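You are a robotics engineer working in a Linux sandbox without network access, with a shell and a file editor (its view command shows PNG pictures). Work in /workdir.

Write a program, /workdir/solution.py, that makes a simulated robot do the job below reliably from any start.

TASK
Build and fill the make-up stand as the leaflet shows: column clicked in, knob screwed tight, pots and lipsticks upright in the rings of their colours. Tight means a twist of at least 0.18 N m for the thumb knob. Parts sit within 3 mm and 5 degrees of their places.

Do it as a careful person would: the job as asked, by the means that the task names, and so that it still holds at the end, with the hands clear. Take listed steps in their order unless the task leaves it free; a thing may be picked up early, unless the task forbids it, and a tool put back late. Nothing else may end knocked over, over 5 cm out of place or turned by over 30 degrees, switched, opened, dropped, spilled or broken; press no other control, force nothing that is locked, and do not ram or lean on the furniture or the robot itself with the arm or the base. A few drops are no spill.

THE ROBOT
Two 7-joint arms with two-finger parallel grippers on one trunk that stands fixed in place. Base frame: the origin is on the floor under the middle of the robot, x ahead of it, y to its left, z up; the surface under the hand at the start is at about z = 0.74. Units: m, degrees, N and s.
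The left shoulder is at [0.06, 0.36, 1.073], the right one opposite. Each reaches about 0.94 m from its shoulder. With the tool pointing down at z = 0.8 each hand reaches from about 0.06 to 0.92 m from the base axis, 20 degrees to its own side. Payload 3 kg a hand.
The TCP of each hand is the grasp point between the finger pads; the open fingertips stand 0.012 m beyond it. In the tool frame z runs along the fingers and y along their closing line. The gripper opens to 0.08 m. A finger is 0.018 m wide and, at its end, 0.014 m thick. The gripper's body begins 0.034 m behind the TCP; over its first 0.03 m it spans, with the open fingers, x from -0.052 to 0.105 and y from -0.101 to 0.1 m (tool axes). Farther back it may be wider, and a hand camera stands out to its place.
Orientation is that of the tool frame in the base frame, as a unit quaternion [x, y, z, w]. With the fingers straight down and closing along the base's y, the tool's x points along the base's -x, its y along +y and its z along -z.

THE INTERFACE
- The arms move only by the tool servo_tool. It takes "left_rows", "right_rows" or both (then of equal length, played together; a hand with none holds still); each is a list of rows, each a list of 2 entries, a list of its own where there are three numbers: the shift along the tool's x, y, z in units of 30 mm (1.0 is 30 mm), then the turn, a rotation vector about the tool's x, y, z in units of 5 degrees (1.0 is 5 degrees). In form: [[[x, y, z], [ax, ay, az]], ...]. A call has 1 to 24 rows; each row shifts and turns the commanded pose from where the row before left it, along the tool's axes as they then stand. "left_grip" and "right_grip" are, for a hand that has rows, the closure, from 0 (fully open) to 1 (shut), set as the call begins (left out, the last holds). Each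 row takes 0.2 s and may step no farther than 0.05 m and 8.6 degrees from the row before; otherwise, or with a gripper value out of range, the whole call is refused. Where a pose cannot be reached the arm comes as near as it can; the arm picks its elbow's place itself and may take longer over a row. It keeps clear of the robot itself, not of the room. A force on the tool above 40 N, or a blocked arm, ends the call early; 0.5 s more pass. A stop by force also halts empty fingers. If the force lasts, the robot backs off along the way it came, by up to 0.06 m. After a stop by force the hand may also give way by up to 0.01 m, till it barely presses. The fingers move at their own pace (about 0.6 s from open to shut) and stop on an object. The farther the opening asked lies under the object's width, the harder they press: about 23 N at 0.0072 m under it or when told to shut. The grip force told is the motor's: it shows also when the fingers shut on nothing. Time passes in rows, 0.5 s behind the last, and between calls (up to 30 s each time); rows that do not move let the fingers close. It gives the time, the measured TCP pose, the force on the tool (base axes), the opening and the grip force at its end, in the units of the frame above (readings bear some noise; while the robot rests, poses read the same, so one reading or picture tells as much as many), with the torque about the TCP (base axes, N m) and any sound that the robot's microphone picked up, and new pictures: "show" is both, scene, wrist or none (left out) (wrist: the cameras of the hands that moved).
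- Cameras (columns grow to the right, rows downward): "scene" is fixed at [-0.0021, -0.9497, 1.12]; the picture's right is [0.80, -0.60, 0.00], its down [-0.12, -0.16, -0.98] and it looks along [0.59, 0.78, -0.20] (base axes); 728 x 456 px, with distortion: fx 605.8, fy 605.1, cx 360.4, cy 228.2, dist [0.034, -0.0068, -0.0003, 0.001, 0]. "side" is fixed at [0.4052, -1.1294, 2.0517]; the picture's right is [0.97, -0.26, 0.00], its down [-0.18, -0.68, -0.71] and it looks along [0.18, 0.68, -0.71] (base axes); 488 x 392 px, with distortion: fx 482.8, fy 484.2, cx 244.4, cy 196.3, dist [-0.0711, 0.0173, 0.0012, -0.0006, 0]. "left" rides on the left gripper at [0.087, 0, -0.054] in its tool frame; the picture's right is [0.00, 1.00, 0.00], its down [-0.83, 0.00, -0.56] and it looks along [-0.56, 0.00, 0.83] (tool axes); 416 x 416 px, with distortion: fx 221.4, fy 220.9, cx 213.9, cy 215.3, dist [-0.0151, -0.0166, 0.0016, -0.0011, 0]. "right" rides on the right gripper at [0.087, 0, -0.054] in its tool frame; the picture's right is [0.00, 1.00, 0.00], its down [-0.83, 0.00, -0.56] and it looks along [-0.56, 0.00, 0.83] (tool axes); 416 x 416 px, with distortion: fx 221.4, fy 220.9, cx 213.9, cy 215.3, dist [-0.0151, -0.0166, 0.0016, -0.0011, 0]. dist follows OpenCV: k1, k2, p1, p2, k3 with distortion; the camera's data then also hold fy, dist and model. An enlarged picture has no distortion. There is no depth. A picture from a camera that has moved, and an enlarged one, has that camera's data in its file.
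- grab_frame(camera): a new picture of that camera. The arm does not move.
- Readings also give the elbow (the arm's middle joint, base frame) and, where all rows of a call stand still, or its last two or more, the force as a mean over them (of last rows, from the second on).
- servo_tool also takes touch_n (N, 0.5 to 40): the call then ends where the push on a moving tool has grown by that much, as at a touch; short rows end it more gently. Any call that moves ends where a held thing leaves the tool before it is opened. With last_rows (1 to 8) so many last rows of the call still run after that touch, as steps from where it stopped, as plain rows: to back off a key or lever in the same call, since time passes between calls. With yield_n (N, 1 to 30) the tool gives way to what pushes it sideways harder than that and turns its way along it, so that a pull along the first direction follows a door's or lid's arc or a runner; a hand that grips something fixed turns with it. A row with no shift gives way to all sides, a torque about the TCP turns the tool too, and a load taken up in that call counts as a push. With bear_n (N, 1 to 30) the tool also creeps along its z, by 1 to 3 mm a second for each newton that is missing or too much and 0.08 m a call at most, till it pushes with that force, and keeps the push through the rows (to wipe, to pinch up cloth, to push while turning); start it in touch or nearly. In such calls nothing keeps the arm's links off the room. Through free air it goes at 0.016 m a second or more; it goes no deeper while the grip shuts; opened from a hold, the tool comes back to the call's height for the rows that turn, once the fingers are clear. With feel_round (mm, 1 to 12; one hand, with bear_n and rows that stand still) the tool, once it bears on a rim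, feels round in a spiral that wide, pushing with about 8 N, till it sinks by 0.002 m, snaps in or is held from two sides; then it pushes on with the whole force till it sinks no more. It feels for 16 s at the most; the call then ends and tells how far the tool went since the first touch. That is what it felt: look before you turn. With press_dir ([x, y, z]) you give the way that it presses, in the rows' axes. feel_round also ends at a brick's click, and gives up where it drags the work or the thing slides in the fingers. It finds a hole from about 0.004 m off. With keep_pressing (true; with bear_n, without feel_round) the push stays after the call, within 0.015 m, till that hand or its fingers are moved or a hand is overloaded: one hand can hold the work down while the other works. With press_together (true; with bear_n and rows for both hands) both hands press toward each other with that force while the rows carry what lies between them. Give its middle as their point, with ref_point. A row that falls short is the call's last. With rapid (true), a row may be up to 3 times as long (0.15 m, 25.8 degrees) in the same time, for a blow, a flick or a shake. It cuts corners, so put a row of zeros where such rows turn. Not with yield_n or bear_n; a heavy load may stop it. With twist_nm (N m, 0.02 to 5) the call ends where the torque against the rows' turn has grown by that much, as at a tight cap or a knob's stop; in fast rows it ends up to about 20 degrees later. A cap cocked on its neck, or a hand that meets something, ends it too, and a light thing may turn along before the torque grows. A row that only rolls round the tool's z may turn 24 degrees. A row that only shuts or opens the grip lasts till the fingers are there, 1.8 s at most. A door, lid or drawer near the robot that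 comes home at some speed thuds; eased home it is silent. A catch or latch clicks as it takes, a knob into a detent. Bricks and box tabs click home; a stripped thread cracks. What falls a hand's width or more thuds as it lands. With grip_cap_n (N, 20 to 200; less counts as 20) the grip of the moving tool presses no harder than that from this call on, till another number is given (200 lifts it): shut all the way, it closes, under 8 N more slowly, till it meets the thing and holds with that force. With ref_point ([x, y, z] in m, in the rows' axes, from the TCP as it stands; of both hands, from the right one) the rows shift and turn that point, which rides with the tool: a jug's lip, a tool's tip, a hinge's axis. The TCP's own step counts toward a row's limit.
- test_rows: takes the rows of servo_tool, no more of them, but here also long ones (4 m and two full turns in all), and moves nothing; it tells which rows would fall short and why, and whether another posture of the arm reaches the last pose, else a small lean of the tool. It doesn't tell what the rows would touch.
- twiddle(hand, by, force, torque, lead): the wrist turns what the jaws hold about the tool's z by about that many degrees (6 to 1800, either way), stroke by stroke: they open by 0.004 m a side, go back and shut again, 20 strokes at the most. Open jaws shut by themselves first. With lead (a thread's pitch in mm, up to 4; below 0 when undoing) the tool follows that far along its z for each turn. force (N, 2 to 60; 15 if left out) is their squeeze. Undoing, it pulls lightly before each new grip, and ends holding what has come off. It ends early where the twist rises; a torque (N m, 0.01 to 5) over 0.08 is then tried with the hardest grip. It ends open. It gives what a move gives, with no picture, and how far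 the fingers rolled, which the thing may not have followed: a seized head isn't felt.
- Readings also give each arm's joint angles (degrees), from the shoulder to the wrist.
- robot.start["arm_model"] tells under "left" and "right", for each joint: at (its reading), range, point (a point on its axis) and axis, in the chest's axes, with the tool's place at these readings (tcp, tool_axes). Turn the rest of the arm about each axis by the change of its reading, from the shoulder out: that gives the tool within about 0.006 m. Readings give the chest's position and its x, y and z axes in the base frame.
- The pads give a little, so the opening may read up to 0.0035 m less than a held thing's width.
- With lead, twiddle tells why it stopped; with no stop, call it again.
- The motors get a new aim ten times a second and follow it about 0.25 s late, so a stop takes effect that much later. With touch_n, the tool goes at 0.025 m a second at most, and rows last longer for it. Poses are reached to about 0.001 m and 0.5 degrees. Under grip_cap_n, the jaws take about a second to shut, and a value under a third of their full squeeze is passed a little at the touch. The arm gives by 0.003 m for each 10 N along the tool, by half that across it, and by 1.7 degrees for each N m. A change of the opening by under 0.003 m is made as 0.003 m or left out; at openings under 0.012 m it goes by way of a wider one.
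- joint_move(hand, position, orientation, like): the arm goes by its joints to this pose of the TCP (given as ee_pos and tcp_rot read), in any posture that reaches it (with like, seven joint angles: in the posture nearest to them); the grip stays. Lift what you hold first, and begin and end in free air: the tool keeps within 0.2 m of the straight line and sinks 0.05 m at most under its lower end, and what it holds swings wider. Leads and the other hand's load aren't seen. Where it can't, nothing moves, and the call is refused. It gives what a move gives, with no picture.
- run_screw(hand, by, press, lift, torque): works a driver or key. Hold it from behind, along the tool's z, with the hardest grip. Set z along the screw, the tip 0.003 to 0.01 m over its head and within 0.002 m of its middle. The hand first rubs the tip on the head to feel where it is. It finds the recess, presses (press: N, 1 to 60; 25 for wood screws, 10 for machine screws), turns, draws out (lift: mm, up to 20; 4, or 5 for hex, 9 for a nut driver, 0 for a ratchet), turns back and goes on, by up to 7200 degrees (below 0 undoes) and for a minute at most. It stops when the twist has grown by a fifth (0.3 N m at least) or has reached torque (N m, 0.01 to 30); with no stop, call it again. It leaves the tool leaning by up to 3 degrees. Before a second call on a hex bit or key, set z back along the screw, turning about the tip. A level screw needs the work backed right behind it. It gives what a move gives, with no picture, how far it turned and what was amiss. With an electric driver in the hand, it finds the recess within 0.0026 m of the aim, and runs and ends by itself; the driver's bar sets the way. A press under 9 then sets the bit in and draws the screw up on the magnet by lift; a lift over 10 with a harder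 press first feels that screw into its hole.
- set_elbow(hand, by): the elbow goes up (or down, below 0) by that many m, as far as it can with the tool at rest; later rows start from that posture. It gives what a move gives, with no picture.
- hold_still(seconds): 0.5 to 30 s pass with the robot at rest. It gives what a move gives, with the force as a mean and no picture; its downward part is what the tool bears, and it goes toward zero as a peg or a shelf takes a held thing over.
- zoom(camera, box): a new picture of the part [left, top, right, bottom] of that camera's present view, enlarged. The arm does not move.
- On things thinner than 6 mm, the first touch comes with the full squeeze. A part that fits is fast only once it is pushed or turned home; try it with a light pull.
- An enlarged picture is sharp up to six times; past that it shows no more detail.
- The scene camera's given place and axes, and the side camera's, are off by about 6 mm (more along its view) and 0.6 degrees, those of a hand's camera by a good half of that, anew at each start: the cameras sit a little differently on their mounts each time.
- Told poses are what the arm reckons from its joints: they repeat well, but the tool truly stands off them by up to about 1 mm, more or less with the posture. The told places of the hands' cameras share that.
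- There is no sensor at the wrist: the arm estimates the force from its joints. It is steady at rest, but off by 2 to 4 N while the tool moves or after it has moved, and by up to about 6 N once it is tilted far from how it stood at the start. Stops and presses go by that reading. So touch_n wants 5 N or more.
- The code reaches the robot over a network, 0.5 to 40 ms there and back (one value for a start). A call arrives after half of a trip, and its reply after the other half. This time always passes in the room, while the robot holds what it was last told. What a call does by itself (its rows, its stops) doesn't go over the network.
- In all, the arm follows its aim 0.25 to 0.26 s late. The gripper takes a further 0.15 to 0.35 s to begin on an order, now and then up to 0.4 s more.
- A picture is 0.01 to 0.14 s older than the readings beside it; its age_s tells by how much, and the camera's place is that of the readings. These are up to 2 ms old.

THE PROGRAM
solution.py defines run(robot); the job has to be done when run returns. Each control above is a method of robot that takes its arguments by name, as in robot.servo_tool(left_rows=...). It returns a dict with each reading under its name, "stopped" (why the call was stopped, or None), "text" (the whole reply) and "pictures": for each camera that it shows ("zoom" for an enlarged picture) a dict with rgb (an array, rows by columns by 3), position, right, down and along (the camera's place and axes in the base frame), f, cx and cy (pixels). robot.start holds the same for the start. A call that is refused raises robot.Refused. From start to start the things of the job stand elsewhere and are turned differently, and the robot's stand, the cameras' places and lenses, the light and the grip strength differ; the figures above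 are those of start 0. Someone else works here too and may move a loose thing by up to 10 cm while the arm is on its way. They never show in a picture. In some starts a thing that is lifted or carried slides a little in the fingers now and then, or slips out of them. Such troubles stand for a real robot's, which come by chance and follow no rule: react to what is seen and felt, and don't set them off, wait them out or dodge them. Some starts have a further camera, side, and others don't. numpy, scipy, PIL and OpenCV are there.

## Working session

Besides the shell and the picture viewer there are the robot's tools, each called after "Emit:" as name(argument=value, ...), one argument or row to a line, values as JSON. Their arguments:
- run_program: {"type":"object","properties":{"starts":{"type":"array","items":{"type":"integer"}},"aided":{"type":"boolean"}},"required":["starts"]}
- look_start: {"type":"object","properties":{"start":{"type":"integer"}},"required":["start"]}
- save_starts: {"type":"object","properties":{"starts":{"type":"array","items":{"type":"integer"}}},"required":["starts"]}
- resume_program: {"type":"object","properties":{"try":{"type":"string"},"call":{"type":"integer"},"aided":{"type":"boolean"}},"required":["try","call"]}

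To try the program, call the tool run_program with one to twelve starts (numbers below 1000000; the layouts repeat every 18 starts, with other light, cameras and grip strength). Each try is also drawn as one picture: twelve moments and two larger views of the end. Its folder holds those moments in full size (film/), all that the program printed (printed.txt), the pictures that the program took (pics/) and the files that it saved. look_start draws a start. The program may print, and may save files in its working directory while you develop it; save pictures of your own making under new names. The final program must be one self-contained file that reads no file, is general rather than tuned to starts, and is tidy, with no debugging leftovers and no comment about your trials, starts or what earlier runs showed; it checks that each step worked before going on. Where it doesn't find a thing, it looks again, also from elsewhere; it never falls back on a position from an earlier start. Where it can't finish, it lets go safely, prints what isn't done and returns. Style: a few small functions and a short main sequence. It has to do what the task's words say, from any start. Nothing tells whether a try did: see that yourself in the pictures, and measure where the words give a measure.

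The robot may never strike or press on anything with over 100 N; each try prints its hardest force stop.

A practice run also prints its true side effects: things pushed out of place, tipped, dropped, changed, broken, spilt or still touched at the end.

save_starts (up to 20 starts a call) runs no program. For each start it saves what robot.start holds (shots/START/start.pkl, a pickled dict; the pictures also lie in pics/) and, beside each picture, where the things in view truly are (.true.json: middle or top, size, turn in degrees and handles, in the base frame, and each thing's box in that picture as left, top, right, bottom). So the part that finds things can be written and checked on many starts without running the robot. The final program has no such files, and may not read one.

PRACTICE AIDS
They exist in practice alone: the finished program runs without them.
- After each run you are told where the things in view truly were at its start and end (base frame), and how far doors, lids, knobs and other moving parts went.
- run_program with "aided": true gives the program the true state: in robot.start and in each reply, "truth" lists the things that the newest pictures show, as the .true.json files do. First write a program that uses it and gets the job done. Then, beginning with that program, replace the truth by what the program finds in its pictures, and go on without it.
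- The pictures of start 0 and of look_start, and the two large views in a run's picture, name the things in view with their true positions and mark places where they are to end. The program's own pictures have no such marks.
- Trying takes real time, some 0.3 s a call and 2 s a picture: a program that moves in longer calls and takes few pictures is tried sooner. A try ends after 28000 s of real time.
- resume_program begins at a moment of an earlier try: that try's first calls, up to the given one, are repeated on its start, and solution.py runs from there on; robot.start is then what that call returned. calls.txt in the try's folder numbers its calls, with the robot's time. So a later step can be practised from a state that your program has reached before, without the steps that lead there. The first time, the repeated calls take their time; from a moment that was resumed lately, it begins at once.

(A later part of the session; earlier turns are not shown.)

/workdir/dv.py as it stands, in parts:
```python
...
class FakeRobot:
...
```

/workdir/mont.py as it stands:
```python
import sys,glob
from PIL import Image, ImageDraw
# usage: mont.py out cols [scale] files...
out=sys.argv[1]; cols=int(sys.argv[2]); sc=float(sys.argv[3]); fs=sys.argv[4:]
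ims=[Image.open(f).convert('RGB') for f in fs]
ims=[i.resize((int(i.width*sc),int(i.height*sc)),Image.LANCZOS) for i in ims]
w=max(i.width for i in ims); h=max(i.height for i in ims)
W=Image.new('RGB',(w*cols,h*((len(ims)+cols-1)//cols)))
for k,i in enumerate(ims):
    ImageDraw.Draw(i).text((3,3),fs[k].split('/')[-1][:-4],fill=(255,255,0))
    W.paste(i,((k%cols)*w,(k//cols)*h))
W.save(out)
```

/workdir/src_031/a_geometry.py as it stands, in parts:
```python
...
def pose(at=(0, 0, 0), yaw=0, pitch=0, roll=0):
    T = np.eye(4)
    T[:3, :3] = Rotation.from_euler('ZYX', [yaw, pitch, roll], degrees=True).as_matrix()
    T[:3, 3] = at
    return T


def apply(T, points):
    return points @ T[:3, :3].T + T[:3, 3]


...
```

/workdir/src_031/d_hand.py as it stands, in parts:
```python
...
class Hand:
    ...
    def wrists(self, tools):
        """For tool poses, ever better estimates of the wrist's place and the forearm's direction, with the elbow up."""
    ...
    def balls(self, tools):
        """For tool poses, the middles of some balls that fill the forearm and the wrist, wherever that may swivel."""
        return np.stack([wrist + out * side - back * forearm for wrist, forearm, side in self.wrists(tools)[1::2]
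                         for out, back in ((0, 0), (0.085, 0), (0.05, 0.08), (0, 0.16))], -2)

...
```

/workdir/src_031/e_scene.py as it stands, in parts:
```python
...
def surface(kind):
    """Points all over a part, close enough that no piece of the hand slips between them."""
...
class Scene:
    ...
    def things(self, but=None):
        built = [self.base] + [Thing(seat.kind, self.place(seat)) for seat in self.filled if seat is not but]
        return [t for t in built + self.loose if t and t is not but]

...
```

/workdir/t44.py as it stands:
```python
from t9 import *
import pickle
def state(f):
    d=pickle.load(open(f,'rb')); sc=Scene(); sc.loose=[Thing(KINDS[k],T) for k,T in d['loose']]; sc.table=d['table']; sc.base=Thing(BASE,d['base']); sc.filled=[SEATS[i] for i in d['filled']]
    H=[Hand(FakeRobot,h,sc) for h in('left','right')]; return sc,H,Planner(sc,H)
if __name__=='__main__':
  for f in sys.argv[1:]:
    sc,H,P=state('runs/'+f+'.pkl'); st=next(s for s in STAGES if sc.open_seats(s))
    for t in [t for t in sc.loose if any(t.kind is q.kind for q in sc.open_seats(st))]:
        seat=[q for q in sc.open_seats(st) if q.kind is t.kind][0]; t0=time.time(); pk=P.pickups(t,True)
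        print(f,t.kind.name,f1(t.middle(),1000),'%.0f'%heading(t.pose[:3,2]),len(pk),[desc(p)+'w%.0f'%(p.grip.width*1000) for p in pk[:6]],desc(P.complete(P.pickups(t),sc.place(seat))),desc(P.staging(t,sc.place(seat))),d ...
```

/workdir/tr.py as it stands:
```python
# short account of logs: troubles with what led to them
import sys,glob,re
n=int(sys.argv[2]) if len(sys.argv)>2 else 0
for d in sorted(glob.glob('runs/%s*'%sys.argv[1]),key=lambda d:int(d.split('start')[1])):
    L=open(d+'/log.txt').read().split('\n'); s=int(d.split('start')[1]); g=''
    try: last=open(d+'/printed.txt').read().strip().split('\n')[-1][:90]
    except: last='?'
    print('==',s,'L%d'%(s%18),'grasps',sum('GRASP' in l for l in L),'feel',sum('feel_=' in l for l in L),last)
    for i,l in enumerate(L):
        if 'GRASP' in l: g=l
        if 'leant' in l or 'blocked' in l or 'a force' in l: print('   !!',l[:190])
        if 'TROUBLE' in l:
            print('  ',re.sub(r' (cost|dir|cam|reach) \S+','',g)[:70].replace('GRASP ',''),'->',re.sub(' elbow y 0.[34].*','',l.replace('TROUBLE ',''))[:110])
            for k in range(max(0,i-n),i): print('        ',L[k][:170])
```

Emit:
run_program(
  starts=[230,239,240,235,237,241,244,246,251,243],
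)

```text
start 230: the program ran to its end; ended at 1176 s after 588 calls; force stops 0; side effects: none; picture: runs/031_start230/film.png
truly, at the start (base frame, m): stand base middle [0.703, 0.208, 0.759], turned 79.0 degrees; pink balm pot middle [0.738, -0.029, 0.765], turned -94.0 degrees; green balm pot middle [0.886, 0.065, 0.758], turned -62.0 degrees; pink balm pot middle [0.761, -0.168, 0.765], turned 130.0 degrees; green balm pot middle [0.81, -0.093, 0.765], turned 102.0 degrees; bamboo divider middle [0.693, 0.623, 0.782], turned -6.0 degrees; bamboo divider middle [0.687, 0.565, 0.782], turned -6.0 degrees; bamboo divider middle [0.682, 0.507, 0.782], turned -6.0 degrees; bamboo divider middle [0.676, 0.45, 0.782], turned -6.0 degrees; upper deck middle [0.825, 0.571, 0.762], turned -96.0 degrees; red-cased lipstick middle [0.923, -0.21, 0.776], turned 12.0 degrees; purple-cased lipstick middle [0.64, -0.206, 0.783], turned 168.0 degrees; orange-cased lipstick middle [0.724, -0.089, 0.783], turned 25.0 degrees; red-cased lipstick middle [0.585, -0.03, 0.776], turned -56.0 degrees; purple-cased lipstick middle [0.581, -0.174, 0.776], turned -21.0 degrees; orange-cased lipstick middle [0.679, -0.061, 0.783], turned 59.0 degrees
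truly, at the end (base frame, m): stand base middle [0.643, 0.115, 0.759], turned 54.0 degrees; pink balm pot middle [0.635, 0.172, 0.776], turned -57.0 degrees; green balm pot middle [0.7, 0.124, 0.776], turned 155.0 degrees; pink balm pot middle [0.652, 0.059, 0.776], turned 168.0 degrees; green balm pot middle [0.587, 0.106, 0.776], turned 131.0 degrees; bamboo divider middle [0.612, 0.073, 0.793], turned 54.0 degrees; bamboo divider middle [0.684, 0.085, 0.793], turned 143.0 degrees; bamboo divider middle [0.674, 0.157, 0.793], turned -126.0 degrees; bamboo divider middle [0.601, 0.146, 0.793], turned -37.0 degrees; upper deck middle [0.643, 0.116, 0.858], turned -127.0 degrees; red-cased lipstick middle [0.613, 0.076, 0.886], turned 49.0 degrees; purple-cased lipstick middle [0.623, 0.16, 0.886], turned -108.0 degrees; orange-cased lipstick middle [0.691, 0.11, 0.886], turned -132.0 degrees; red-cased lipstick middle [0.672, 0.155, 0.886], turned -48.0 degrees; purple-cased lipstick middle [0.662, 0.07, 0.886], turned -103.0 degrees; orange-cased lipstick middle [0.594, 0.122, 0.886], turned 98.0 degrees
Looking again: the red lipstick has slipped out of the fingers.
The stand is built and filled.

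start 239: the program ran to its end; ended at 1106 s after 572 calls; force stops 0; side effects: none; picture: runs/031_start239/film.png
truly, at the start (base frame, m): stand base middle [0.71, 0.037, 0.759], turned -48.0 degrees; pink balm pot middle [0.816, -0.195, 0.765], turned -20.0 degrees; green balm pot middle [0.904, -0.259, 0.758], turned -1.0 degrees; pink balm pot middle [0.819, -0.342, 0.765], turned -146.0 degrees; green balm pot middle [0.578, -0.249, 0.758], turned 153.0 degrees; bamboo divider middle [0.662, 0.437, 0.782], turned 0.0 degrees; bamboo divider middle [0.662, 0.379, 0.782], turned 0.0 degrees; bamboo divider middle [0.662, 0.321, 0.782], turned 0.0 degrees; bamboo divider middle [0.662, 0.263, 0.782], turned 0.0 degrees; upper deck middle [0.798, 0.398, 0.762], turned -90.0 degrees; red-cased lipstick middle [0.645, -0.227, 0.783], turned -41.0 degrees; purple-cased lipstick middle [0.66, -0.297, 0.783], turned 10.0 degrees; orange-cased lipstick middle [0.815, -0.286, 0.783], turned -27.0 degrees; red-cased lipstick middle [0.765, -0.264, 0.783], turned 145.0 degrees; purple-cased lipstick middle [0.627, -0.365, 0.783], turned 139.0 degrees; orange-cased lipstick middle [0.76, -0.306, 0.783], turned 69.0 degrees
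truly, at the end (base frame, m): stand base middle [0.649, -0.004, 0.759], turned -34.0 degrees; pink balm pot middle [0.593, -0.015, 0.776], turned 36.0 degrees; green balm pot middle [0.66, -0.06, 0.776], turned 100.0 degrees; pink balm pot middle [0.704, 0.007, 0.776], turned -29.0 degrees; green balm pot middle [0.638, 0.052, 0.776], turned -61.0 degrees; bamboo divider middle [0.692, -0.033, 0.793], turned -34.0 degrees; bamboo divider middle [0.62, -0.046, 0.793], turned 56.0 degrees; bamboo divider middle [0.607, 0.025, 0.793], turned -34.0 degrees; bamboo divider middle [0.677, 0.038, 0.793], turned -124.0 degrees; upper deck middle [0.649, -0.004, 0.858], turned -34.0 degrees; red-cased lipstick middle [0.69, -0.031, 0.886], turned 105.0 degrees; purple-cased lipstick middle [0.605, -0.025, 0.886], turned 67.0 degrees; orange-cased lipstick middle [0.645, -0.053, 0.886], turned 58.0 degrees; red-cased lipstick middle [0.609, 0.024, 0.886], turned -175.0 degrees; purple-cased lipstick middle [0.693, 0.018, 0.886], turned -164.0 degrees; orange-cased lipstick middle [0.653, 0.045, 0.886], turned 6.0 degrees
Looking again: the fingers missed the base.
The stand is built and filled.

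start 240: the program ran to its end; ended at 1117 s after 558 calls; force stops 0; side effects: none; picture: runs/031_start240/film.png
truly, at the start (base frame, m): stand base middle [0.707, 0.004, 0.759], turned 133.0 degrees; pink balm pot middle [0.82, -0.254, 0.765], turned 101.0 degrees; green balm pot middle [0.912, -0.284, 0.758], turned -93.0 degrees; pink balm pot middle [0.832, -0.385, 0.765], turned -74.0 degrees; green balm pot middle [0.741, -0.331, 0.765], turned -124.0 degrees; bamboo divider middle [0.64, 0.411, 0.782], turned -1.0 degrees; bamboo divider middle [0.639, 0.353, 0.782], turned -1.0 degrees; bamboo divider middle [0.638, 0.295, 0.782], turned -1.0 degrees; bamboo divider middle [0.637, 0.237, 0.782], turned -1.0 degrees; upper deck middle [0.775, 0.369, 0.762], turned -91.0 degrees; red-cased lipstick middle [0.589, -0.234, 0.776], turned -171.0 degrees; purple-cased lipstick middle [0.684, -0.281, 0.783], turned -105.0 degrees; orange-cased lipstick middle [0.57, -0.326, 0.776], turned -24.0 degrees; red-cased lipstick middle [0.587, -0.377, 0.776], turned -14.0 degrees; purple-cased lipstick middle [0.705, -0.24, 0.783], turned -90.0 degrees; orange-cased lipstick middle [0.725, -0.392, 0.783], turned 41.0 degrees
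truly, at the end (base frame, m): stand base middle [0.651, -0.003, 0.759], turned 146.0 degrees; pink balm pot middle [0.708, 0.007, 0.776], turned 127.0 degrees; green balm pot middle [0.662, -0.059, 0.776], turned -8.0 degrees; pink balm pot middle [0.595, -0.013, 0.776], turned 43.0 degrees; green balm pot middle [0.639, 0.05, 0.781], turned -161.0 degrees; bamboo divider middle [0.623, -0.046, 0.793], turned 56.0 degrees; bamboo divider middle [0.68, 0.039, 0.793], turned -124.0 degrees; bamboo divider middle [0.609, 0.026, 0.793], turned -34.0 degrees; bamboo divider middle [0.694, -0.031, 0.793], turned 146.0 degrees; upper deck middle [0.652, -0.003, 0.858], turned -34.0 degrees; red-cased lipstick middle [0.611, 0.025, 0.886], turned -24.0 degrees; purple-cased lipstick middle [0.608, -0.025, 0.886], turned -79.0 degrees; orange-cased lipstick middle [0.648, -0.053, 0.886], turned 62.0 degrees; red-cased lipstick middle [0.693, -0.03, 0.886], turned 70.0 degrees; purple-cased lipstick middle [0.696, 0.018, 0.886], turned -34.0 degrees; orange-cased lipstick middle [0.655, 0.045, 0.886], turned 127.0 degrees
The stand is built and filled.

start 235: the program ran to its end; ended at 1404 s after 707 calls; force stops 0; side effects: none; picture: runs/031_start235/film.png
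truly, at the start (base frame, m): stand base middle [0.783, 0.086, 0.759], turned 155.0 degrees; pink balm pot middle [0.753, -0.145, 0.765], turned 117.0 degrees; green balm pot middle [0.917, -0.125, 0.758], turned 18.0 degrees; pink balm pot middle [0.828, -0.284, 0.765], turned -75.0 degrees; green balm pot middle [0.763, -0.272, 0.765], turned 11.0 degrees; bamboo divider middle [0.63, 0.496, 0.782], turned 7.0 degrees; bamboo divider middle [0.637, 0.439, 0.782], turned 7.0 degrees; bamboo divider middle [0.644, 0.381, 0.782], turned 7.0 degrees; bamboo divider middle [0.65, 0.323, 0.782], turned 7.0 degrees; upper deck middle [0.769, 0.474, 0.762], turned -83.0 degrees; red-cased lipstick middle [0.637, -0.232, 0.783], turned -166.0 degrees; purple-cased lipstick middle [0.67, -0.118, 0.783], turned -170.0 degrees; orange-cased lipstick middle [0.701, -0.277, 0.783], turned -91.0 degrees; red-cased lipstick middle [0.815, -0.15, 0.783], turned -55.0 degrees; purple-cased lipstick middle [0.684, -0.17, 0.783], turned 91.0 degrees; orange-cased lipstick middle [0.575, -0.233, 0.776], turned 175.0 degrees
truly, at the end (base frame, m): stand base middle [0.652, 0.03, 0.759], turned 154.0 degrees; pink balm pot middle [0.599, 0.011, 0.776], turned 136.0 degrees; green balm pot middle [0.671, -0.024, 0.776], turned 140.0 degrees; pink balm pot middle [0.706, 0.049, 0.776], turned -71.0 degrees; green balm pot middle [0.633, 0.084, 0.776], turned 121.0 degrees; bamboo divider middle [0.675, 0.077, 0.793], turned -116.0 degrees; bamboo divider middle [0.699, 0.007, 0.793], turned 154.0 degrees; bamboo divider middle [0.605, 0.053, 0.793], turned -26.0 degrees; bamboo divider middle [0.63, -0.017, 0.793], turned 64.0 degrees; upper deck middle [0.652, 0.029, 0.858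], turned 154.0 degrees; red-cased lipstick middle [0.608, 0.05, 0.886], turned -14.0 degrees; purple-cased lipstick middle [0.693, 0.057, 0.886], turned -60.0 degrees; orange-cased lipstick middle [0.656, -0.019, 0.886], turned 34.0 degrees; red-cased lipstick middle [0.696, 0.009, 0.886], turned 114.0 degrees; purple-cased lipstick middle [0.612, 0.002, 0.886], turned 97.0 degrees; orange-cased lipstick middle [0.649, 0.079, 0.886], turned 80.0 degrees
Looking again: something is in the way to the green pot.
Looking again: something is in the way to the deck.
The stand is built and filled.

start 237: the program ran to its end; ended at 1419 s after 723 calls; force stops 0; side effects: none; picture: runs/031_start237/film.png
truly, at the start (base frame, m): stand base middle [0.712, 0.107, 0.759], turned 54.0 degrees; pink balm pot middle [0.748, -0.116, 0.765], turned -146.0 degrees; green balm pot middle [0.922, -0.143, 0.758], turned 77.0 degrees; pink balm pot middle [0.832, -0.285, 0.765], turned -74.0 degrees; green balm pot middle [0.811, -0.21, 0.765], turned -144.0 degrees; bamboo divider middle [0.632, 0.487, 0.782], turned -2.0 degrees; bamboo divider middle [0.63, 0.429, 0.782], turned -2.0 degrees; bamboo divider middle [0.629, 0.371, 0.782], turned -2.0 degrees; bamboo divider middle [0.627, 0.313, 0.782], turned -2.0 degrees; upper deck middle [0.767, 0.443, 0.762], turned -92.0 degrees; red-cased lipstick middle [0.585, -0.192, 0.776], turned 51.0 degrees; purple-cased lipstick middle [0.59, -0.144, 0.776], turned 165.0 degrees; orange-cased lipstick middle [0.705, -0.28, 0.783], turned -90.0 degrees; red-cased lipstick middle [0.58, -0.246, 0.776], turned -159.0 degrees; purple-cased lipstick middle [0.897, -0.289, 0.776], turned 87.0 degrees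; orange-cased lipstick middle [0.77, -0.296, 0.783], turned 121.0 degrees
truly, at the end (base frame, m): stand base middle [0.647, 0.016, 0.759], turned 57.0 degrees; pink balm pot middle [0.636, 0.071, 0.776], turned -14.0 degrees; green balm pot middle [0.592, 0.003, 0.776], turned 61.0 degrees; pink balm pot middle [0.66, -0.039, 0.776], turned -166.0 degrees; green balm pot middle [0.703, 0.028, 0.776], turned 108.0 degrees; bamboo divider middle [0.604, 0.043, 0.793], turned -33.0 degrees; bamboo divider middle [0.62, -0.027, 0.793], turned 57.0 degrees; bamboo divider middle [0.69, -0.012, 0.793], turned 147.0 degrees; bamboo divider middle [0.675, 0.059, 0.793], turned -123.0 degrees; upper deck middle [0.648, 0.016, 0.858], turned -123.0 degrees; red-cased lipstick middle [0.674, 0.057, 0.886], turned 64.0 degrees; purple-cased lipstick middle [0.67, -0.028, 0.886], turned 87.0 degrees; orange-cased lipstick middle [0.696, 0.014, 0.886], turned -92.0 degrees; red-cased lipstick middle [0.621, -0.026, 0.886], turned -132.0 degrees; purple-cased lipstick middle [0.626, 0.06, 0.886], turned 39.0 degrees; orange-cased lipstick middle [0.599, 0.019, 0.886], turned 89.0 degrees
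Looking again: the divider does not go in.
The stand is built and filled.

start 241: the program ran to its end; ended at 1490 s after 733 calls; force stops 0; side effects: stand divider2 on the floor; picture: runs/031_start241/film.png
truly, at the start (base frame, m): stand base middle [0.77, 0.045, 0.759], turned -90.0 degrees; pink balm pot middle [0.641, -0.297, 0.765], turned 162.0 degrees; green balm pot middle [0.871, -0.095, 0.758], turned -20.0 degrees; pink balm pot middle [0.804, -0.355, 0.765], turned 33.0 degrees; green balm pot middle [0.793, -0.198, 0.765], turned 173.0 degrees; bamboo divider middle [0.689, 0.47, 0.782], turned 9.0 degrees; bamboo divider middle [0.699, 0.413, 0.782], turned 9.0 degrees; bamboo divider middle [0.708, 0.356, 0.782], turned 9.0 degrees; bamboo divider middle [0.718, 0.298, 0.782], turned 9.0 degrees; upper deck middle [0.83, 0.454, 0.762], turned -81.0 degrees; red-cased lipstick middle [0.747, -0.334, 0.783], turned 57.0 degrees; purple-cased lipstick middle [0.573, -0.223, 0.776], turned 152.0 degrees; orange-cased lipstick middle [0.637, -0.217, 0.783], turned 153.0 degrees; red-cased lipstick middle [0.632, -0.166, 0.783], turned -147.0 degrees; purple-cased lipstick middle [0.571, -0.289, 0.776], turned 126.0 degrees; orange-cased lipstick middle [0.696, -0.301, 0.783], turned 134.0 degrees
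truly, at the end (base frame, m): stand base middle [0.647, 0.003, 0.759], turned -121.0 degrees; pink balm pot middle [0.66, -0.052, 0.776], turned -15.0 degrees; green balm pot middle [0.702, 0.016, 0.776], turned 99.0 degrees; pink balm pot middle [0.634, 0.058, 0.776], turned 91.0 degrees; green balm pot middle [0.592, -0.01, 0.776], turned -25.0 degrees; bamboo divider middle [0.673, 0.047, 0.793], turned -121.0 degrees; bamboo divider middle [0.621, -0.041, 0.793], turned 59.0 degrees; bamboo divider middle [0.473, 0.023, 0.002], turned 105.0 degrees; bamboo divider middle [0.604, 0.03, 0.793], turned -31.0 degrees; upper deck middle [0.83, 0.454, 0.762], turned -81.0 degrees; red-cased lipstick middle [0.747, -0.334, 0.783], turned 57.0 degrees; purple-cased lipstick middle [0.573, -0.223, 0.776], turned 152.0 degrees; orange-cased lipstick middle [0.637, -0.217, 0.783], turned 153.0 degrees; red-cased lipstick middle [0.632, -0.166, 0.783], turned -147.0 degrees; purple-cased lipstick middle [0.571, -0.289, 0.776], turned 126.0 degrees; orange-cased lipstick middle [0.696, -0.301, 0.783], turned 134.0 degrees
Looking again: the fingers missed the column.
Looking again: the column has slipped out of the fingers.
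Looking again: the divider has slipped out of the fingers.
Looking again: the divider is out of reach.
Looking again: the divider is not to be seen.
Looking again: the divider is out of reach.
Looking again: the divider is not to be seen.
Looking again: the divider is out of reach.
Looking again: the divider is not to be seen.
Looking again: the divider is out of reach.
Looking again: the divider is not to be seen.
Looking again: the divider is out of reach.
Not done: divider, deck, knob, red lipstick, purple lipstick, orange lipstick, red lipstick, purple lipstick, orange lipstick.

start 244: the program ran to its end; ended at 1176 s after 575 calls; force stops 0; side effects: none; picture: runs/031_start244/film.png
truly, at the start (base frame, m): stand base middle [0.759, 0.023, 0.759], turned 29.0 degrees; pink balm pot middle [0.812, -0.2, 0.765], turned -159.0 degrees; green balm pot middle [0.933, -0.169, 0.758], turned 113.0 degrees; pink balm pot middle [0.92, -0.338, 0.758], turned -131.0 degrees; green balm pot middle [0.806, -0.338, 0.765], turned 72.0 degrees; bamboo divider middle [0.623, 0.434, 0.782], turned 0.0 degrees; bamboo divider middle [0.623, 0.376, 0.782], turned 0.0 degrees; bamboo divider middle [0.623, 0.318, 0.782], turned 0.0 degrees; bamboo divider middle [0.624, 0.26, 0.782], turned 0.0 degrees; upper deck middle [0.759, 0.395, 0.762], turned -90.0 degrees; red-cased lipstick middle [0.672, -0.279, 0.783], turned 120.0 degrees; purple-cased lipstick middle [0.583, -0.34, 0.776], turned 70.0 degrees; orange-cased lipstick middle [0.732, -0.203, 0.783], turned -13.0 degrees; red-cased lipstick middle [0.646, -0.355, 0.783], turned 107.0 degrees; purple-cased lipstick middle [0.582, -0.183, 0.776], turned 39.0 degrees; orange-cased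 lipstick middle [0.742, -0.244, 0.783], turned 167.0 degrees
truly, at the end (base frame, m): stand base middle [0.647, -0.005, 0.759], turned 55.0 degrees; pink balm pot middle [0.637, 0.051, 0.776], turned -152.0 degrees; green balm pot middle [0.59, -0.015, 0.776], turned 108.0 degrees; pink balm pot middle [0.656, -0.062, 0.776], turned -15.0 degrees; green balm pot middle [0.703, 0.005, 0.776], turned -8.0 degrees; bamboo divider middle [0.689, -0.035, 0.793], turned -35.0 degrees; bamboo divider middle [0.618, -0.047, 0.793], turned 55.0 degrees; bamboo divider middle [0.676, 0.037, 0.793], turned -125.0 degrees; bamboo divider middle [0.605, 0.024, 0.793], turned -35.0 degrees; upper deck middle [0.647, -0.005, 0.858], turned -125.0 degrees; red-cased lipstick middle [0.674, 0.035, 0.886], turned 176.0 degrees; purple-cased lipstick middle [0.667, -0.05, 0.886], turned -159.0 degrees; orange-cased lipstick middle [0.598, -0.002, 0.886], turned 88.0 degrees; red-cased lipstick middle [0.618, -0.046, 0.886], turned 161.0 degrees; purple-cased lipstick middle [0.626, 0.039, 0.886], turned -11.0 degrees; orange-cased lipstick middle [0.695, -0.009, 0.886], turned 163.0 degrees
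The stand is built and filled.

start 246: the program ran to its end; ended at 1155 s after 579 calls; force stops 0; side effects: none; picture: runs/031_start246/film.png
truly, at the start (base frame, m): stand base middle [0.72, -0.04, 0.759], turned 66.0 degrees; pink balm pot middle [0.58, -0.252, 0.758], turned 69.0 degrees; green balm pot middle [0.936, -0.197, 0.758], turned 148.0 degrees; pink balm pot middle [0.801, -0.376, 0.765], turned 70.0 degrees; green balm pot middle [0.574, -0.326, 0.758], turned 72.0 degrees; bamboo divider middle [0.681, 0.411, 0.782], turned 3.0 degrees; bamboo divider middle [0.684, 0.353, 0.782], turned 3.0 degrees; bamboo divider middle [0.687, 0.295, 0.782], turned 3.0 degrees; bamboo divider middle [0.69, 0.238, 0.782], turned 3.0 degrees; upper deck middle [0.819, 0.38, 0.762], turned -87.0 degrees; red-cased lipstick middle [0.729, -0.318, 0.783], turned 151.0 degrees; purple-cased lipstick middle [0.65, -0.24, 0.783], turned -90.0 degrees; orange-cased lipstick middle [0.699, -0.28, 0.783], turned 5.0 degrees; red-cased lipstick middle [0.746, -0.357, 0.783], turned -56.0 degrees; purple-cased lipstick middle [0.587, -0.391, 0.776], turned -131.0 degrees; orange-cased lipstick middle [0.662, -0.275, 0.783], turned 10.0 degrees
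truly, at the end (base frame, m): stand base middle [0.646, 0.003, 0.759], turned 53.0 degrees; pink balm pot middle [0.654, -0.053, 0.776], turned -172.0 degrees; green balm pot middle [0.703, 0.011, 0.776], turned 6.0 degrees; pink balm pot middle [0.639, 0.059, 0.776], turned 123.0 degrees; green balm pot middle [0.59, -0.005, 0.776], turned 125.0 degrees; bamboo divider middle [0.616, -0.037, 0.793], turned 53.0 degrees; bamboo divider middle [0.677, 0.044, 0.793], turned -127.0 degrees; bamboo divider middle [0.605, 0.034, 0.793], turned -37.0 degrees; bamboo divider middle [0.688, -0.028, 0.793], turned -37.0 degrees; upper deck middle [0.646, 0.003, 0.858], turned -127.0 degrees; red-cased lipstick middle [0.616, -0.037, 0.886], turned 114.0 degrees; purple-cased lipstick middle [0.627, 0.047, 0.886], turned -52.0 degrees; orange-cased lipstick middle [0.694, -0.003, 0.886], turned -1.0 degrees; red-cased lipstick middle [0.676, 0.041, 0.886], turned -93.0 degrees; purple-cased lipstick middle [0.666, -0.043, 0.886], turned -2.0 degrees; orange-cased lipstick middle [0.598, 0.009, 0.886], turned 33.0 degrees
Looking again: the fingers missed the knob.
The stand is built and filled.

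start 251: the program ran to its end; ended at 2078 s after 1004 calls; force stops 0; side effects: stand stick2 on the floor; picture: runs/031_start251/film.png
truly, at the start (base frame, m): stand base middle [0.705, 0.072, 0.759], turned -117.0 degrees; pink balm pot middle [0.78, -0.135, 0.765], turned -120.0 degrees; green balm pot middle [0.896, -0.061, 0.758], turned -56.0 degrees; pink balm pot middle [0.896, -0.305, 0.758], turned 125.0 degrees; green balm pot middle [0.824, -0.202, 0.765], turned 91.0 degrees; bamboo divider middle [0.683, 0.518, 0.782], turned 5.0 degrees; bamboo divider middle [0.688, 0.46, 0.782], turned 5.0 degrees; bamboo divider middle [0.693, 0.402, 0.782], turned 5.0 degrees; bamboo divider middle [0.698, 0.344, 0.782], turned 5.0 degrees; upper deck middle [0.822, 0.49, 0.762], turned -85.0 degrees; red-cased lipstick middle [0.773, -0.2, 0.783], turned 156.0 degrees; purple-cased lipstick middle [0.801, -0.31, 0.783], turned 148.0 degrees; orange-cased lipstick middle [0.626, -0.278, 0.783], turned -175.0 degrees; red-cased lipstick middle [0.58, -0.297, 0.776], turned -121.0 degrees; purple-cased lipstick middle [0.635, -0.181, 0.783], turned -125.0 degrees; orange-cased lipstick middle [0.571, -0.152, 0.776], turned 41.0 degrees
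truly, at the end (base frame, m): stand base middle [0.646, 0.018, 0.759], turned -124.0 degrees; pink balm pot middle [0.635, 0.073, 0.776], turned -168.0 degrees; green balm pot middle [0.702, 0.028, 0.776], turned 152.0 degrees; pink balm pot middle [0.657, -0.038, 0.776], turned -88.0 degrees; green balm pot middle [0.59, 0.006, 0.776], turned -138.0 degrees; bamboo divider middle [0.674, 0.061, 0.793], turned -124.0 degrees; bamboo divider middle [0.603, 0.046, 0.793], turned -33.0 degrees; bamboo divider middle [0.617, -0.026, 0.793], turned 56.0 degrees; bamboo divider middle [0.689, -0.011, 0.793], turned 146.0 degrees; upper deck middle [0.645, 0.018, 0.858], turned -123.0 degrees; red-cased lipstick middle [0.672, 0.058, 0.886], turned -147.0 degrees; purple-cased lipstick middle [0.624, 0.061, 0.886], turned -82.0 degrees; orange-cased lipstick middle [0.661, -0.421, 0.01], turned 7.0 degrees; red-cased lipstick middle [0.618, -0.024, 0.886], turned -65.0 degrees; purple-cased lipstick middle [0.668, -0.027, 0.886], turned -37.0 degrees; orange-cased lipstick middle [0.597, 0.021, 0.886], turned -127.0 degrees
Looking again: the green pot has slipped out of the fingers.
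Looking again: the orange lipstick has slipped out of the fingers.
Looking again: the orange lipstick is not to be seen.
Looking again: the orange lipstick is not to be seen.
Looking again: the orange lipstick is not to be seen.
Looking again: the orange lipstick is not to be seen.
Looking again: the orange lipstick is not to be seen.
Looking again: the orange lipstick is not to be seen.
Looking again: the orange lipstick is not to be seen.
Looking again: the orange lipstick is not to be seen.
Not done: orange lipstick.

start 243: the program ran to its end; ended at 2132 s after 995 calls; force stops 0; side effects: none; picture: runs/031_start243/film.png
truly, at the start (base frame, m): stand base middle [0.697, 0.163, 0.759], turned -104.0 degrees; pink balm pot middle [0.574, -0.075, 0.758], turned 147.0 degrees; green balm pot middle [0.834, 0.006, 0.758], turned -18.0 degrees; pink balm pot middle [0.832, -0.235, 0.765], turned -74.0 degrees; green balm pot middle [0.744, -0.175, 0.765], turned 104.0 degrees; bamboo divider middle [0.662, 0.537, 0.782], turned 0.0 degrees; bamboo divider middle [0.662, 0.479, 0.782], turned 0.0 degrees; bamboo divider middle [0.662, 0.421, 0.782], turned 0.0 degrees; bamboo divider middle [0.662, 0.363, 0.782], turned 0.0 degrees; upper deck middle [0.798, 0.498, 0.762], turned -90.0 degrees; red-cased lipstick middle [0.583, -0.179, 0.776], turned 154.0 degrees; purple-cased lipstick middle [0.65, -0.09, 0.783], turned -90.0 degrees; orange-cased lipstick middle [0.585, -0.26, 0.776], turned -54.0 degrees; red-cased lipstick middle [0.711, -0.255, 0.783], turned 49.0 degrees; purple-cased lipstick middle [0.705, -0.09, 0.783], turned -90.0 degrees; orange-cased lipstick middle [0.747, -0.121, 0.783], turned -45.0 degrees
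truly, at the end (base frame, m): stand base middle [0.644, 0.065, 0.759], turned -129.0 degrees; pink balm pot middle [0.638, 0.122, 0.776], turned -117.0 degrees; green balm pot middle [0.7, 0.071, 0.776], turned -116.0 degrees; pink balm pot middle [0.65, 0.009, 0.776], turned 97.0 degrees; green balm pot middle [0.587, 0.059, 0.776], turned 81.0 degrees; bamboo divider middle [0.604, 0.098, 0.793], turned -39.0 degrees; bamboo divider middle [0.676, 0.105, 0.793], turned -129.0 degrees; bamboo divider middle [0.612, 0.025, 0.793], turned 51.0 degrees; bamboo divider middle [0.684, 0.033, 0.793], turned 141.0 degrees; upper deck middle [0.644, 0.065, 0.858], turned -129.0 degrees; red-cased lipstick middle [0.675, 0.103, 0.886], turned 24.0 degrees; purple-cased lipstick middle [0.627, 0.111, 0.886], turned -144.0 degrees; orange-cased lipstick middle [0.595, 0.073, 0.886], turned -35.0 degrees; red-cased lipstick middle [0.613, 0.026, 0.886], turned -27.0 degrees; purple-cased lipstick middle [0.661, 0.019, 0.886], turned 96.0 degrees; orange-cased lipstick middle [0.692, 0.057, 0.886], turned -24.0 degrees
Looking again: the fingers missed the base.
Looking again: the red lipstick has slipped out of the fingers.
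Looking again: something is in the way to the red lipstick.
Looking again: something is in the way to the red lipstick.
Looking again: something is in the way to the red lipstick.
Looking again: something is in the way to the red lipstick.
Looking again: something is in the way to the red lipstick.
The stand is built and filled.
```

```bash
cd /workdir && python3 tr.py 031 | cut -c1-190 | grep -v 'not to be seen\|out of reach'; grep -n 'seat pot' runs/031_start240/log.txt | cut -c1-150
```

```text
== 230 L14 grasps 21 feel 1 The stand is built and filled.
   [355] red lipstick left tilt 0 at (584.4 -30.5 790.0) -> [363] the red lipstick has slipped out of the fingers elbow y 0.587
== 235 L1 grasps 23 feel 3 The stand is built and filled.
   !! [237]    servo r touch=7 (918.0 -125.0 791.5) F (1.3 0.4 -0.7) w54.0  the right forearm leant on something, up to 32 N [14.6, 82.8, 1.2, 38.3, -29.3, 21.5, -141.5]
   !! [238]    servo r touch=7 (920.9 -124.8 793.4) F (1.9 0.2 -1.1) w54.0 the arm was blocked (forearm on something outside) the right forearm leant on something, up to 43 N [14.5, 83.7, 1.
   [231] green pot right tilt 40 at (913.0 -126.9 773.9) -> [238] something is in the way to the green pot
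   !! [239]    servo l  (449.3 459.8 1079.4) F (0.6 -2.2 0.1) w46.0  the right forearm leant on something, up to 7 N [-23.1, -26.2, 8.0, 143.8, 4.2, 62.4, -17.6]
   !! [240]    servo r  (920.4 -124.2 793.5) F (1.9 -0.2 -0.8) w54.0  the right forearm leant on something, up to 6 N [14.6, 83.5, 1.4, 36.9, -29.2, 21.9, -141.7]
   !! [241]    servo r right=0.17499999999999993 (920.4 -124.8 793.8) F (2.0 -0.1 -0.5) w66.0  the right forearm leant on something, up to 8 N [14.6, 83.4, 1.3, 37.2, -29.3, 21.5, -141.5]
   !! [242]    servo r  (920.4 -124.8 793.8) F (2.1 0.0 -0.4) w66.0  the right forearm leant on something, up to 8 N [14.6, 83.4, 1.3, 37.2, -29.3, 21.5, -141.5]
   !! [243]    servo r  (920.0 -125.0 870.5) F (1.8 -1.0 -1.7) w66.0  the right forearm leant on something, up to 8 N [13.9, 69.0, 2.1, 52.1, -31.0, 21.4, -140.4]
   [443] deck left tilt 0 at (774.1 469.1 772.0) -> [451] something is in the way to the deck
== 237 L3 grasps 22 feel 0 The stand is built and filled.
   [385] divider left tilt 7 at (617.9 382.6 804.2) -> [459] the divider does not go in
== 239 L5 grasps 21 feel 4 The stand is built and filled.
   [24] base right tilt 0 at (621.7 1.9 780.8) -> [32] the fingers missed the base
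== 240 L6 grasps 19 feel 1 The stand is built and filled.
   !! [48]    servo l  (891.5 228.7 789.5) F (0.7 1.9 9.1) w0.0  the left forearm leant on something, up to 20 N [-3.9, 69.4, 14.1, 66.8, -47.2, 6.5, -147.7]
   !! [49]    servo l  (889.8 229.7 862.9) F (-0.9 -0.4 1.4) w0.0  the left forearm leant on something, up to 11 N [-7.3, 59.7, 18.6, 74.4, -46.5, 10.8, -149.6]
== 241 L7 grasps 16 feel 1 Not done: divider, deck, knob, red lipstick, purple lipstick, orange lipstick, red lipstic
   [43] column left tilt 25 at (890.7 156.0 768.0) -> [52] the fingers missed the column
   [82] column left tilt 0 at (824.9 214.2 761.1) -> [91] the column has slipped out of the fingers
   [336] divider left tilt 15 at (707.1 354.8 803.0) -> [349] the divider has slipped out of the fingers
== 243 L9 grasps 29 feel 1 The stand is built and filled.
   [24] base right tilt 0 at (642.8 84.8 780.8) -> [32] the fingers missed the base
   [564] red lipstick right tilt 0 at (710.5 -256.0 797.0) -> [578] the red lipstick has slipped out of the fingers
   [742] red lipstick right tilt 0 at (647.8 -201.3 763.0) -> [753] something is in the way to the red lipstick
   [782] red lipstick right tilt 0 at (664.2 -186.5 763.0) -> [789] something is in the way to the red lipstick
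   [818] red lipstick right tilt 0 at (647.8 -201.3 763.0) -> [825] something is in the way to the red lipstick
   [856] red lipstick right tilt 0 at (664.1 -186.4 763.0) -> [863] something is in the way to the red lipstick
   [892] red lipstick right tilt 20 at (646.2 -202.7 762.6) -> [898] something is in the way to the red lipstick
== 244 L10 grasps 20 feel 4 The stand is built and filled.
   !! [229]    servo r touch=7 (837.8 -41.2 776.6) F (0.1 0.0 0.0) w52.9  the right forearm leant on something, up to 7 N [26.2, 68.6, -5.1, 63.8, 22.1, 18.7, -23.5]
   !! [230]    servo r right=1.0 (838.0 -41.8 777.5) F (0.2 -0.7 -0.3) w40.9  the right forearm leant on something, up to 12 N [26.2, 68.5, -5.1, 63.9, 22.2, 18.4, -23.3]
   !! [231]    servo r  (837.3 -41.8 854.8) F (-1.3 -0.2 -2.5) w40.9  the right forearm leant on something, up to 12 N [28.2, 58.5, -7.8, 70.6, 23.3, 22.4, -23.3]
== 246 L12 grasps 22 feel 2 The stand is built and filled.
   [359] knob left tilt 0 at (785.0 245.6 773.0) -> [369] the fingers missed the knob
== 251 L17 grasps 22 feel 1 Not done: orange lipstick.
   [190] green pot right tilt 40 at (890.2 -62.1 773.9) -> [201] the green pot has slipped out of the fingers
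   !! [249]    servo r touch=7 (890.2 -50.2 777.2) F (0.8 1.2 -0.3) w54.0  the right forearm leant on something, up to 10 N [18.0, 83.0, 2.0, 43.5, -25.9, 9.2, -153.5]
   !! [250]    servo r right=1.0 (889.7 -50.9 776.4) F (0.3 1.6 0.9) w40.9 the arm was blocked the right forearm leant on something, up to 17 N [17.8, 82.8, 2.3, 44.1, -25.9, 9.0, -153.6]
   [595] orange lipstick right tilt 15 at (622.2 -278.4 797.0) -> [607] the orange lipstick has slipped out of the fingers
38:[150] seat pot m0.64 (0.2 -0.5 0.0) (0.1 0.7 -0.0) at (705.0 7.9 758.7) 
49:[177] seat pot m0.61 (0.2 0.0 3.9) (0.5 -0.3 -0.0) at (595.5 -11.7 760.7) #1 (m0 0.45)
59:[205] seat pot m0.76 (0.3 -0.9 0.0) (-1.2 -0.5 -0.0) at (661.4 -60.5 758.6) 
70:[232] seat pot m0.62 (-0.9 -0.8 2.9) (-0.7 1.3 -0.0) at (637.5 53.0 760.7) #2 (m0 0.46)
```

```bash
cd /workdir && grep -B3 'slipped' runs/031_start{230,241,251,243}/log.txt | grep -v 'lower\|fit \|^--' | sed 's/runs.031_start//; s/.log.txt//' | cut -c1-220
```

```text
230-[363]    servo l  (584.9 -29.3 869.3) F (1.0 -0.9 -1.7) w0.0 the held thing left the tool 
230:[363] TROUBLE the red lipstick has slipped out of the fingers elbow y 0.587
241-[91]    servo l  (825.0 213.9 841.4) F (-0.6 1.2 -3.5) w0.0 the held thing left the tool 
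241:[91] TROUBLE the column has slipped out of the fingers elbow y 0.387
241-[349]    servo l  (625.1 103.4 933.1) F (0.9 0.1 -4.5) w0.0 the held thing left the tool heard: thud
241:[349] TROUBLE the divider has slipped out of the fingers elbow y 0.421
251-[201]    servo r  (892.4 -61.3 854.0) F (-1.3 1.1 0.0) w19.2 the held thing left the tool 
251:[201] TROUBLE the green pot has slipped out of the fingers elbow y 0.390
251-[607]    servo r  (663.0 -114.8 959.9) F (1.5 0.1 1.0) w0.0 the held thing left the tool 
251:[607] TROUBLE the orange lipstick has slipped out of the fingers elbow y 0.406
243-[578]    servo r  (666.1 -117.5 917.8) F (-0.8 1.3 1.2) w0.0 the held thing left the tool 
243:[578] TROUBLE the red lipstick has slipped out of the fingers elbow y 0.424
```

```bash
cd /workdir && cat > t46.py <<'E'
from t44 import *
import glob,re
def fk(q,side):
    M=FakeRobot.start['arm_model'][side]; T=pose((0,0,1.073)); out=[]
    for p,a,at,qq in zip(M['point'],M['axis'],M['at'],q):
        R=np.eye(4); R[:3,:3]=Rotation.from_rotvec(np.array(a)*(qq-at),degrees=True).as_matrix()
        T=T@pose(p)@R@pose(-np.array(p)); out.append((apply(T,np.array(p)),T[:3,:3]@a))
    E=pose(M['tcp']); E[:3,:3]=np.array(M['tool_axes']).T
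    return T@E,out
def show(d,n,side,q):
    f=[f for f in sorted(glob.glob(d+'/state_*.pkl'),key=lambda f:int(f.split('_')[-1][:-4])) if int(f.split('_')[-1][:-4])<n][-1]; sc,H,P=state(f); h=H[side=='right']
    T,o=fk(q,side); w=o[4][0]; fo=-o[4][1]; s=-o[5][1]; F=np.eye(4); F[:3,:3]=np.c_[np.cross(s,fo),s,fo]; F[:3,3]=w
    print(d[-3:],n,'wrist',f1(w,1000),'side',s,'model',f1(h.wrists(T)[1][0],1000),f1(h.wrists(T)[-1][0],1000))
    seg=np.array([[0,y,z] for y in (0,.04,.085) for z in np.arange(-.25,.01,.02)]); L=[]
    for t in sc.things():
        Pw=apply(t.pose,surface(t.kind)); p=apply(inv(F),Pw); dd=norm(p[:,None]-seg,axis=2).min(1); b=norm(Pw[:,None]-h.balls(T),axis=2).min()
        L.append((dd.min(),t.kind.name,f1(p[dd.argmin()],1000),b))
    for x in sorted(L)[:2]: print('     %.3f %s %s model gap %.3f'%(x[0],x[1],x[2],x[3]-WRIST_RADIUS))
if __name__=='__main__':
  for d in sorted(glob.glob('runs/%s*'%sys.argv[1])):
    last=-9
    for l in open(d+'/log.txt'):
        m=re.match(r'\[(\d+)\].*the (\w+) \w+ leant.*(\[.*\])',l)
        if m:
            if int(m[1])>last+3: show(d,int(m[1]),m[2],eval(m[3]))
            last=int(m[1])
  show('runs/028_start221',48,'left',[13.6, 64.8, -5.8, 70.2, -75.2, 9.1, -88.5])
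E
python3 t46.py 031
```

```text
235 237 wrist (731.5 -179.5 903.2) side [ 0.47 -0.79  0.4 ] model (727.0 -170.8 899.4) (731.0 -178.5 902.8)
     0.003 green pot ( -1.3  -2.0 -248.3) model gap 0.158
     0.024 red lipstick ( 18.9 -13.7 -124.8) model gap 0.059
240 48 wrist (711.0 306.0 898.3) side [-0.54 -0.77 -0.34] model (692.8 259.5 889.7) (692.6 257.5 889.7)
     0.059 divider (-35.2 109.9  30.6) model gap 0.022
     0.076 divider (-58.3  57.2  35.9) model gap 0.026
244 229 wrist (670.2 -98.4 915.0) side [ 0.16 -0.97 -0.2 ] model (673.5 -112.1 912.7) (671.9 -106.6 913.5)
     0.003 green pot ( -0.8  -1.0 -253.1) model gap 0.157
     0.017 tray (  2.6 101.0 -214.0) model gap 0.098
251 249 wrist (705.0 -139.8 867.8) side [ 0.53 -0.78  0.32] model (697.0 -125.7 863.5) (702.6 -136.0 866.4)
     0.008 tray (  5.3   6.5 -190.1) model gap 0.059
     0.012 green pot (-12.4  -0.9 -229.9) model gap 0.151
221 48 wrist (701.7 248.0 921.7) side [-0.71 -0.06 -0.71] model (673.8 235.7 892.7) (702.5 248.1 922.7)
     0.054 divider (-20.9 120.4  25.4) model gap -0.008
     0.090 divider (-78.7 117.4  20.7) model gap 0.032
```

```bash
cd /workdir && sed -i 's/fo=-o\[4\]\[1\]; s=-o\[5\]\[1\]/fo=o[4][1]*np.sign(o[4][1]@(w-o[3][0])); s=-o[5][1]/; s/for y in (0,.04,.085)/for y in (-.085,-.04,0,.04,.085)/' t46.py && python3 t46.py 031; python3 -c "
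from dv import *
print(FakeRobot.start['arm_model']['right']['axis'],FakeRobot.start['arm_model']['right']['range'])"; python3 mont.py v/a.png 2 0.9 runs/031_start235/film/0[23]_*.png
```

```text
235 237 wrist (731.5 -179.5 903.2) side [ 0.47 -0.79  0.4 ] model (727.0 -170.8 899.4) (731.0 -178.5 902.8)
     0.056 purple lipstick (-45.0 -108.7  12.7) model gap 0.051
     0.073 purple lipstick (-69.5 -70.4   6.6) model gap 0.033
240 48 wrist (711.0 306.0 898.3) side [-0.54 -0.77 -0.34] model (692.8 259.5 889.7) (692.6 257.5 889.7)
     0.059 divider (-35.2 109.9  30.6) model gap 0.022
     0.076 divider (-58.3  57.2  35.9) model gap 0.026
244 229 wrist (670.2 -98.4 915.0) side [ 0.16 -0.97 -0.2 ] model (673.5 -112.1 912.7) (671.9 -106.6 913.5)
     0.056 column (-39.6 -84.2  29.0) model gap 0.050
     0.099 orange lipstick (-28.7 126.6  74.6) model gap 0.032
251 249 wrist (705.0 -139.8 867.8) side [ 0.53 -0.78  0.32] model (697.0 -125.7 863.5) (702.6 -136.0 866.4)
     0.054 pink pot (-27.6 -112.5  28.0) model gap 0.047
     0.068 base (-52.4 -105.4  28.0) model gap 0.047
221 48 wrist (701.7 248.0 921.7) side [-0.71 -0.06 -0.71] model (673.8 235.7 892.7) (702.5 248.1 922.7)
     0.054 divider (-20.9 120.4  25.4) model gap -0.008
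     0.090 divider (-78.7 117.4  20.7) model gap 0.032
[[0.0, 0.0, 1.0], [-0.157, 0.9876, 0.0], [0.0875, 0.0139, 0.9961], [-0.258, 0.9661, 0.0092], [0.7343, 0.2023, -0.648], [-0.2652, 0.9642, 0.0004], [0.0004, 0.0006, -1.0]] [[-164.0, 164.0], [-99.0, 99.0], [-164.0, 164.0], [6.0, 174.0], [-164.0, 164.0], [-33.0, 179.0], [-209.0, 119.0]]
```

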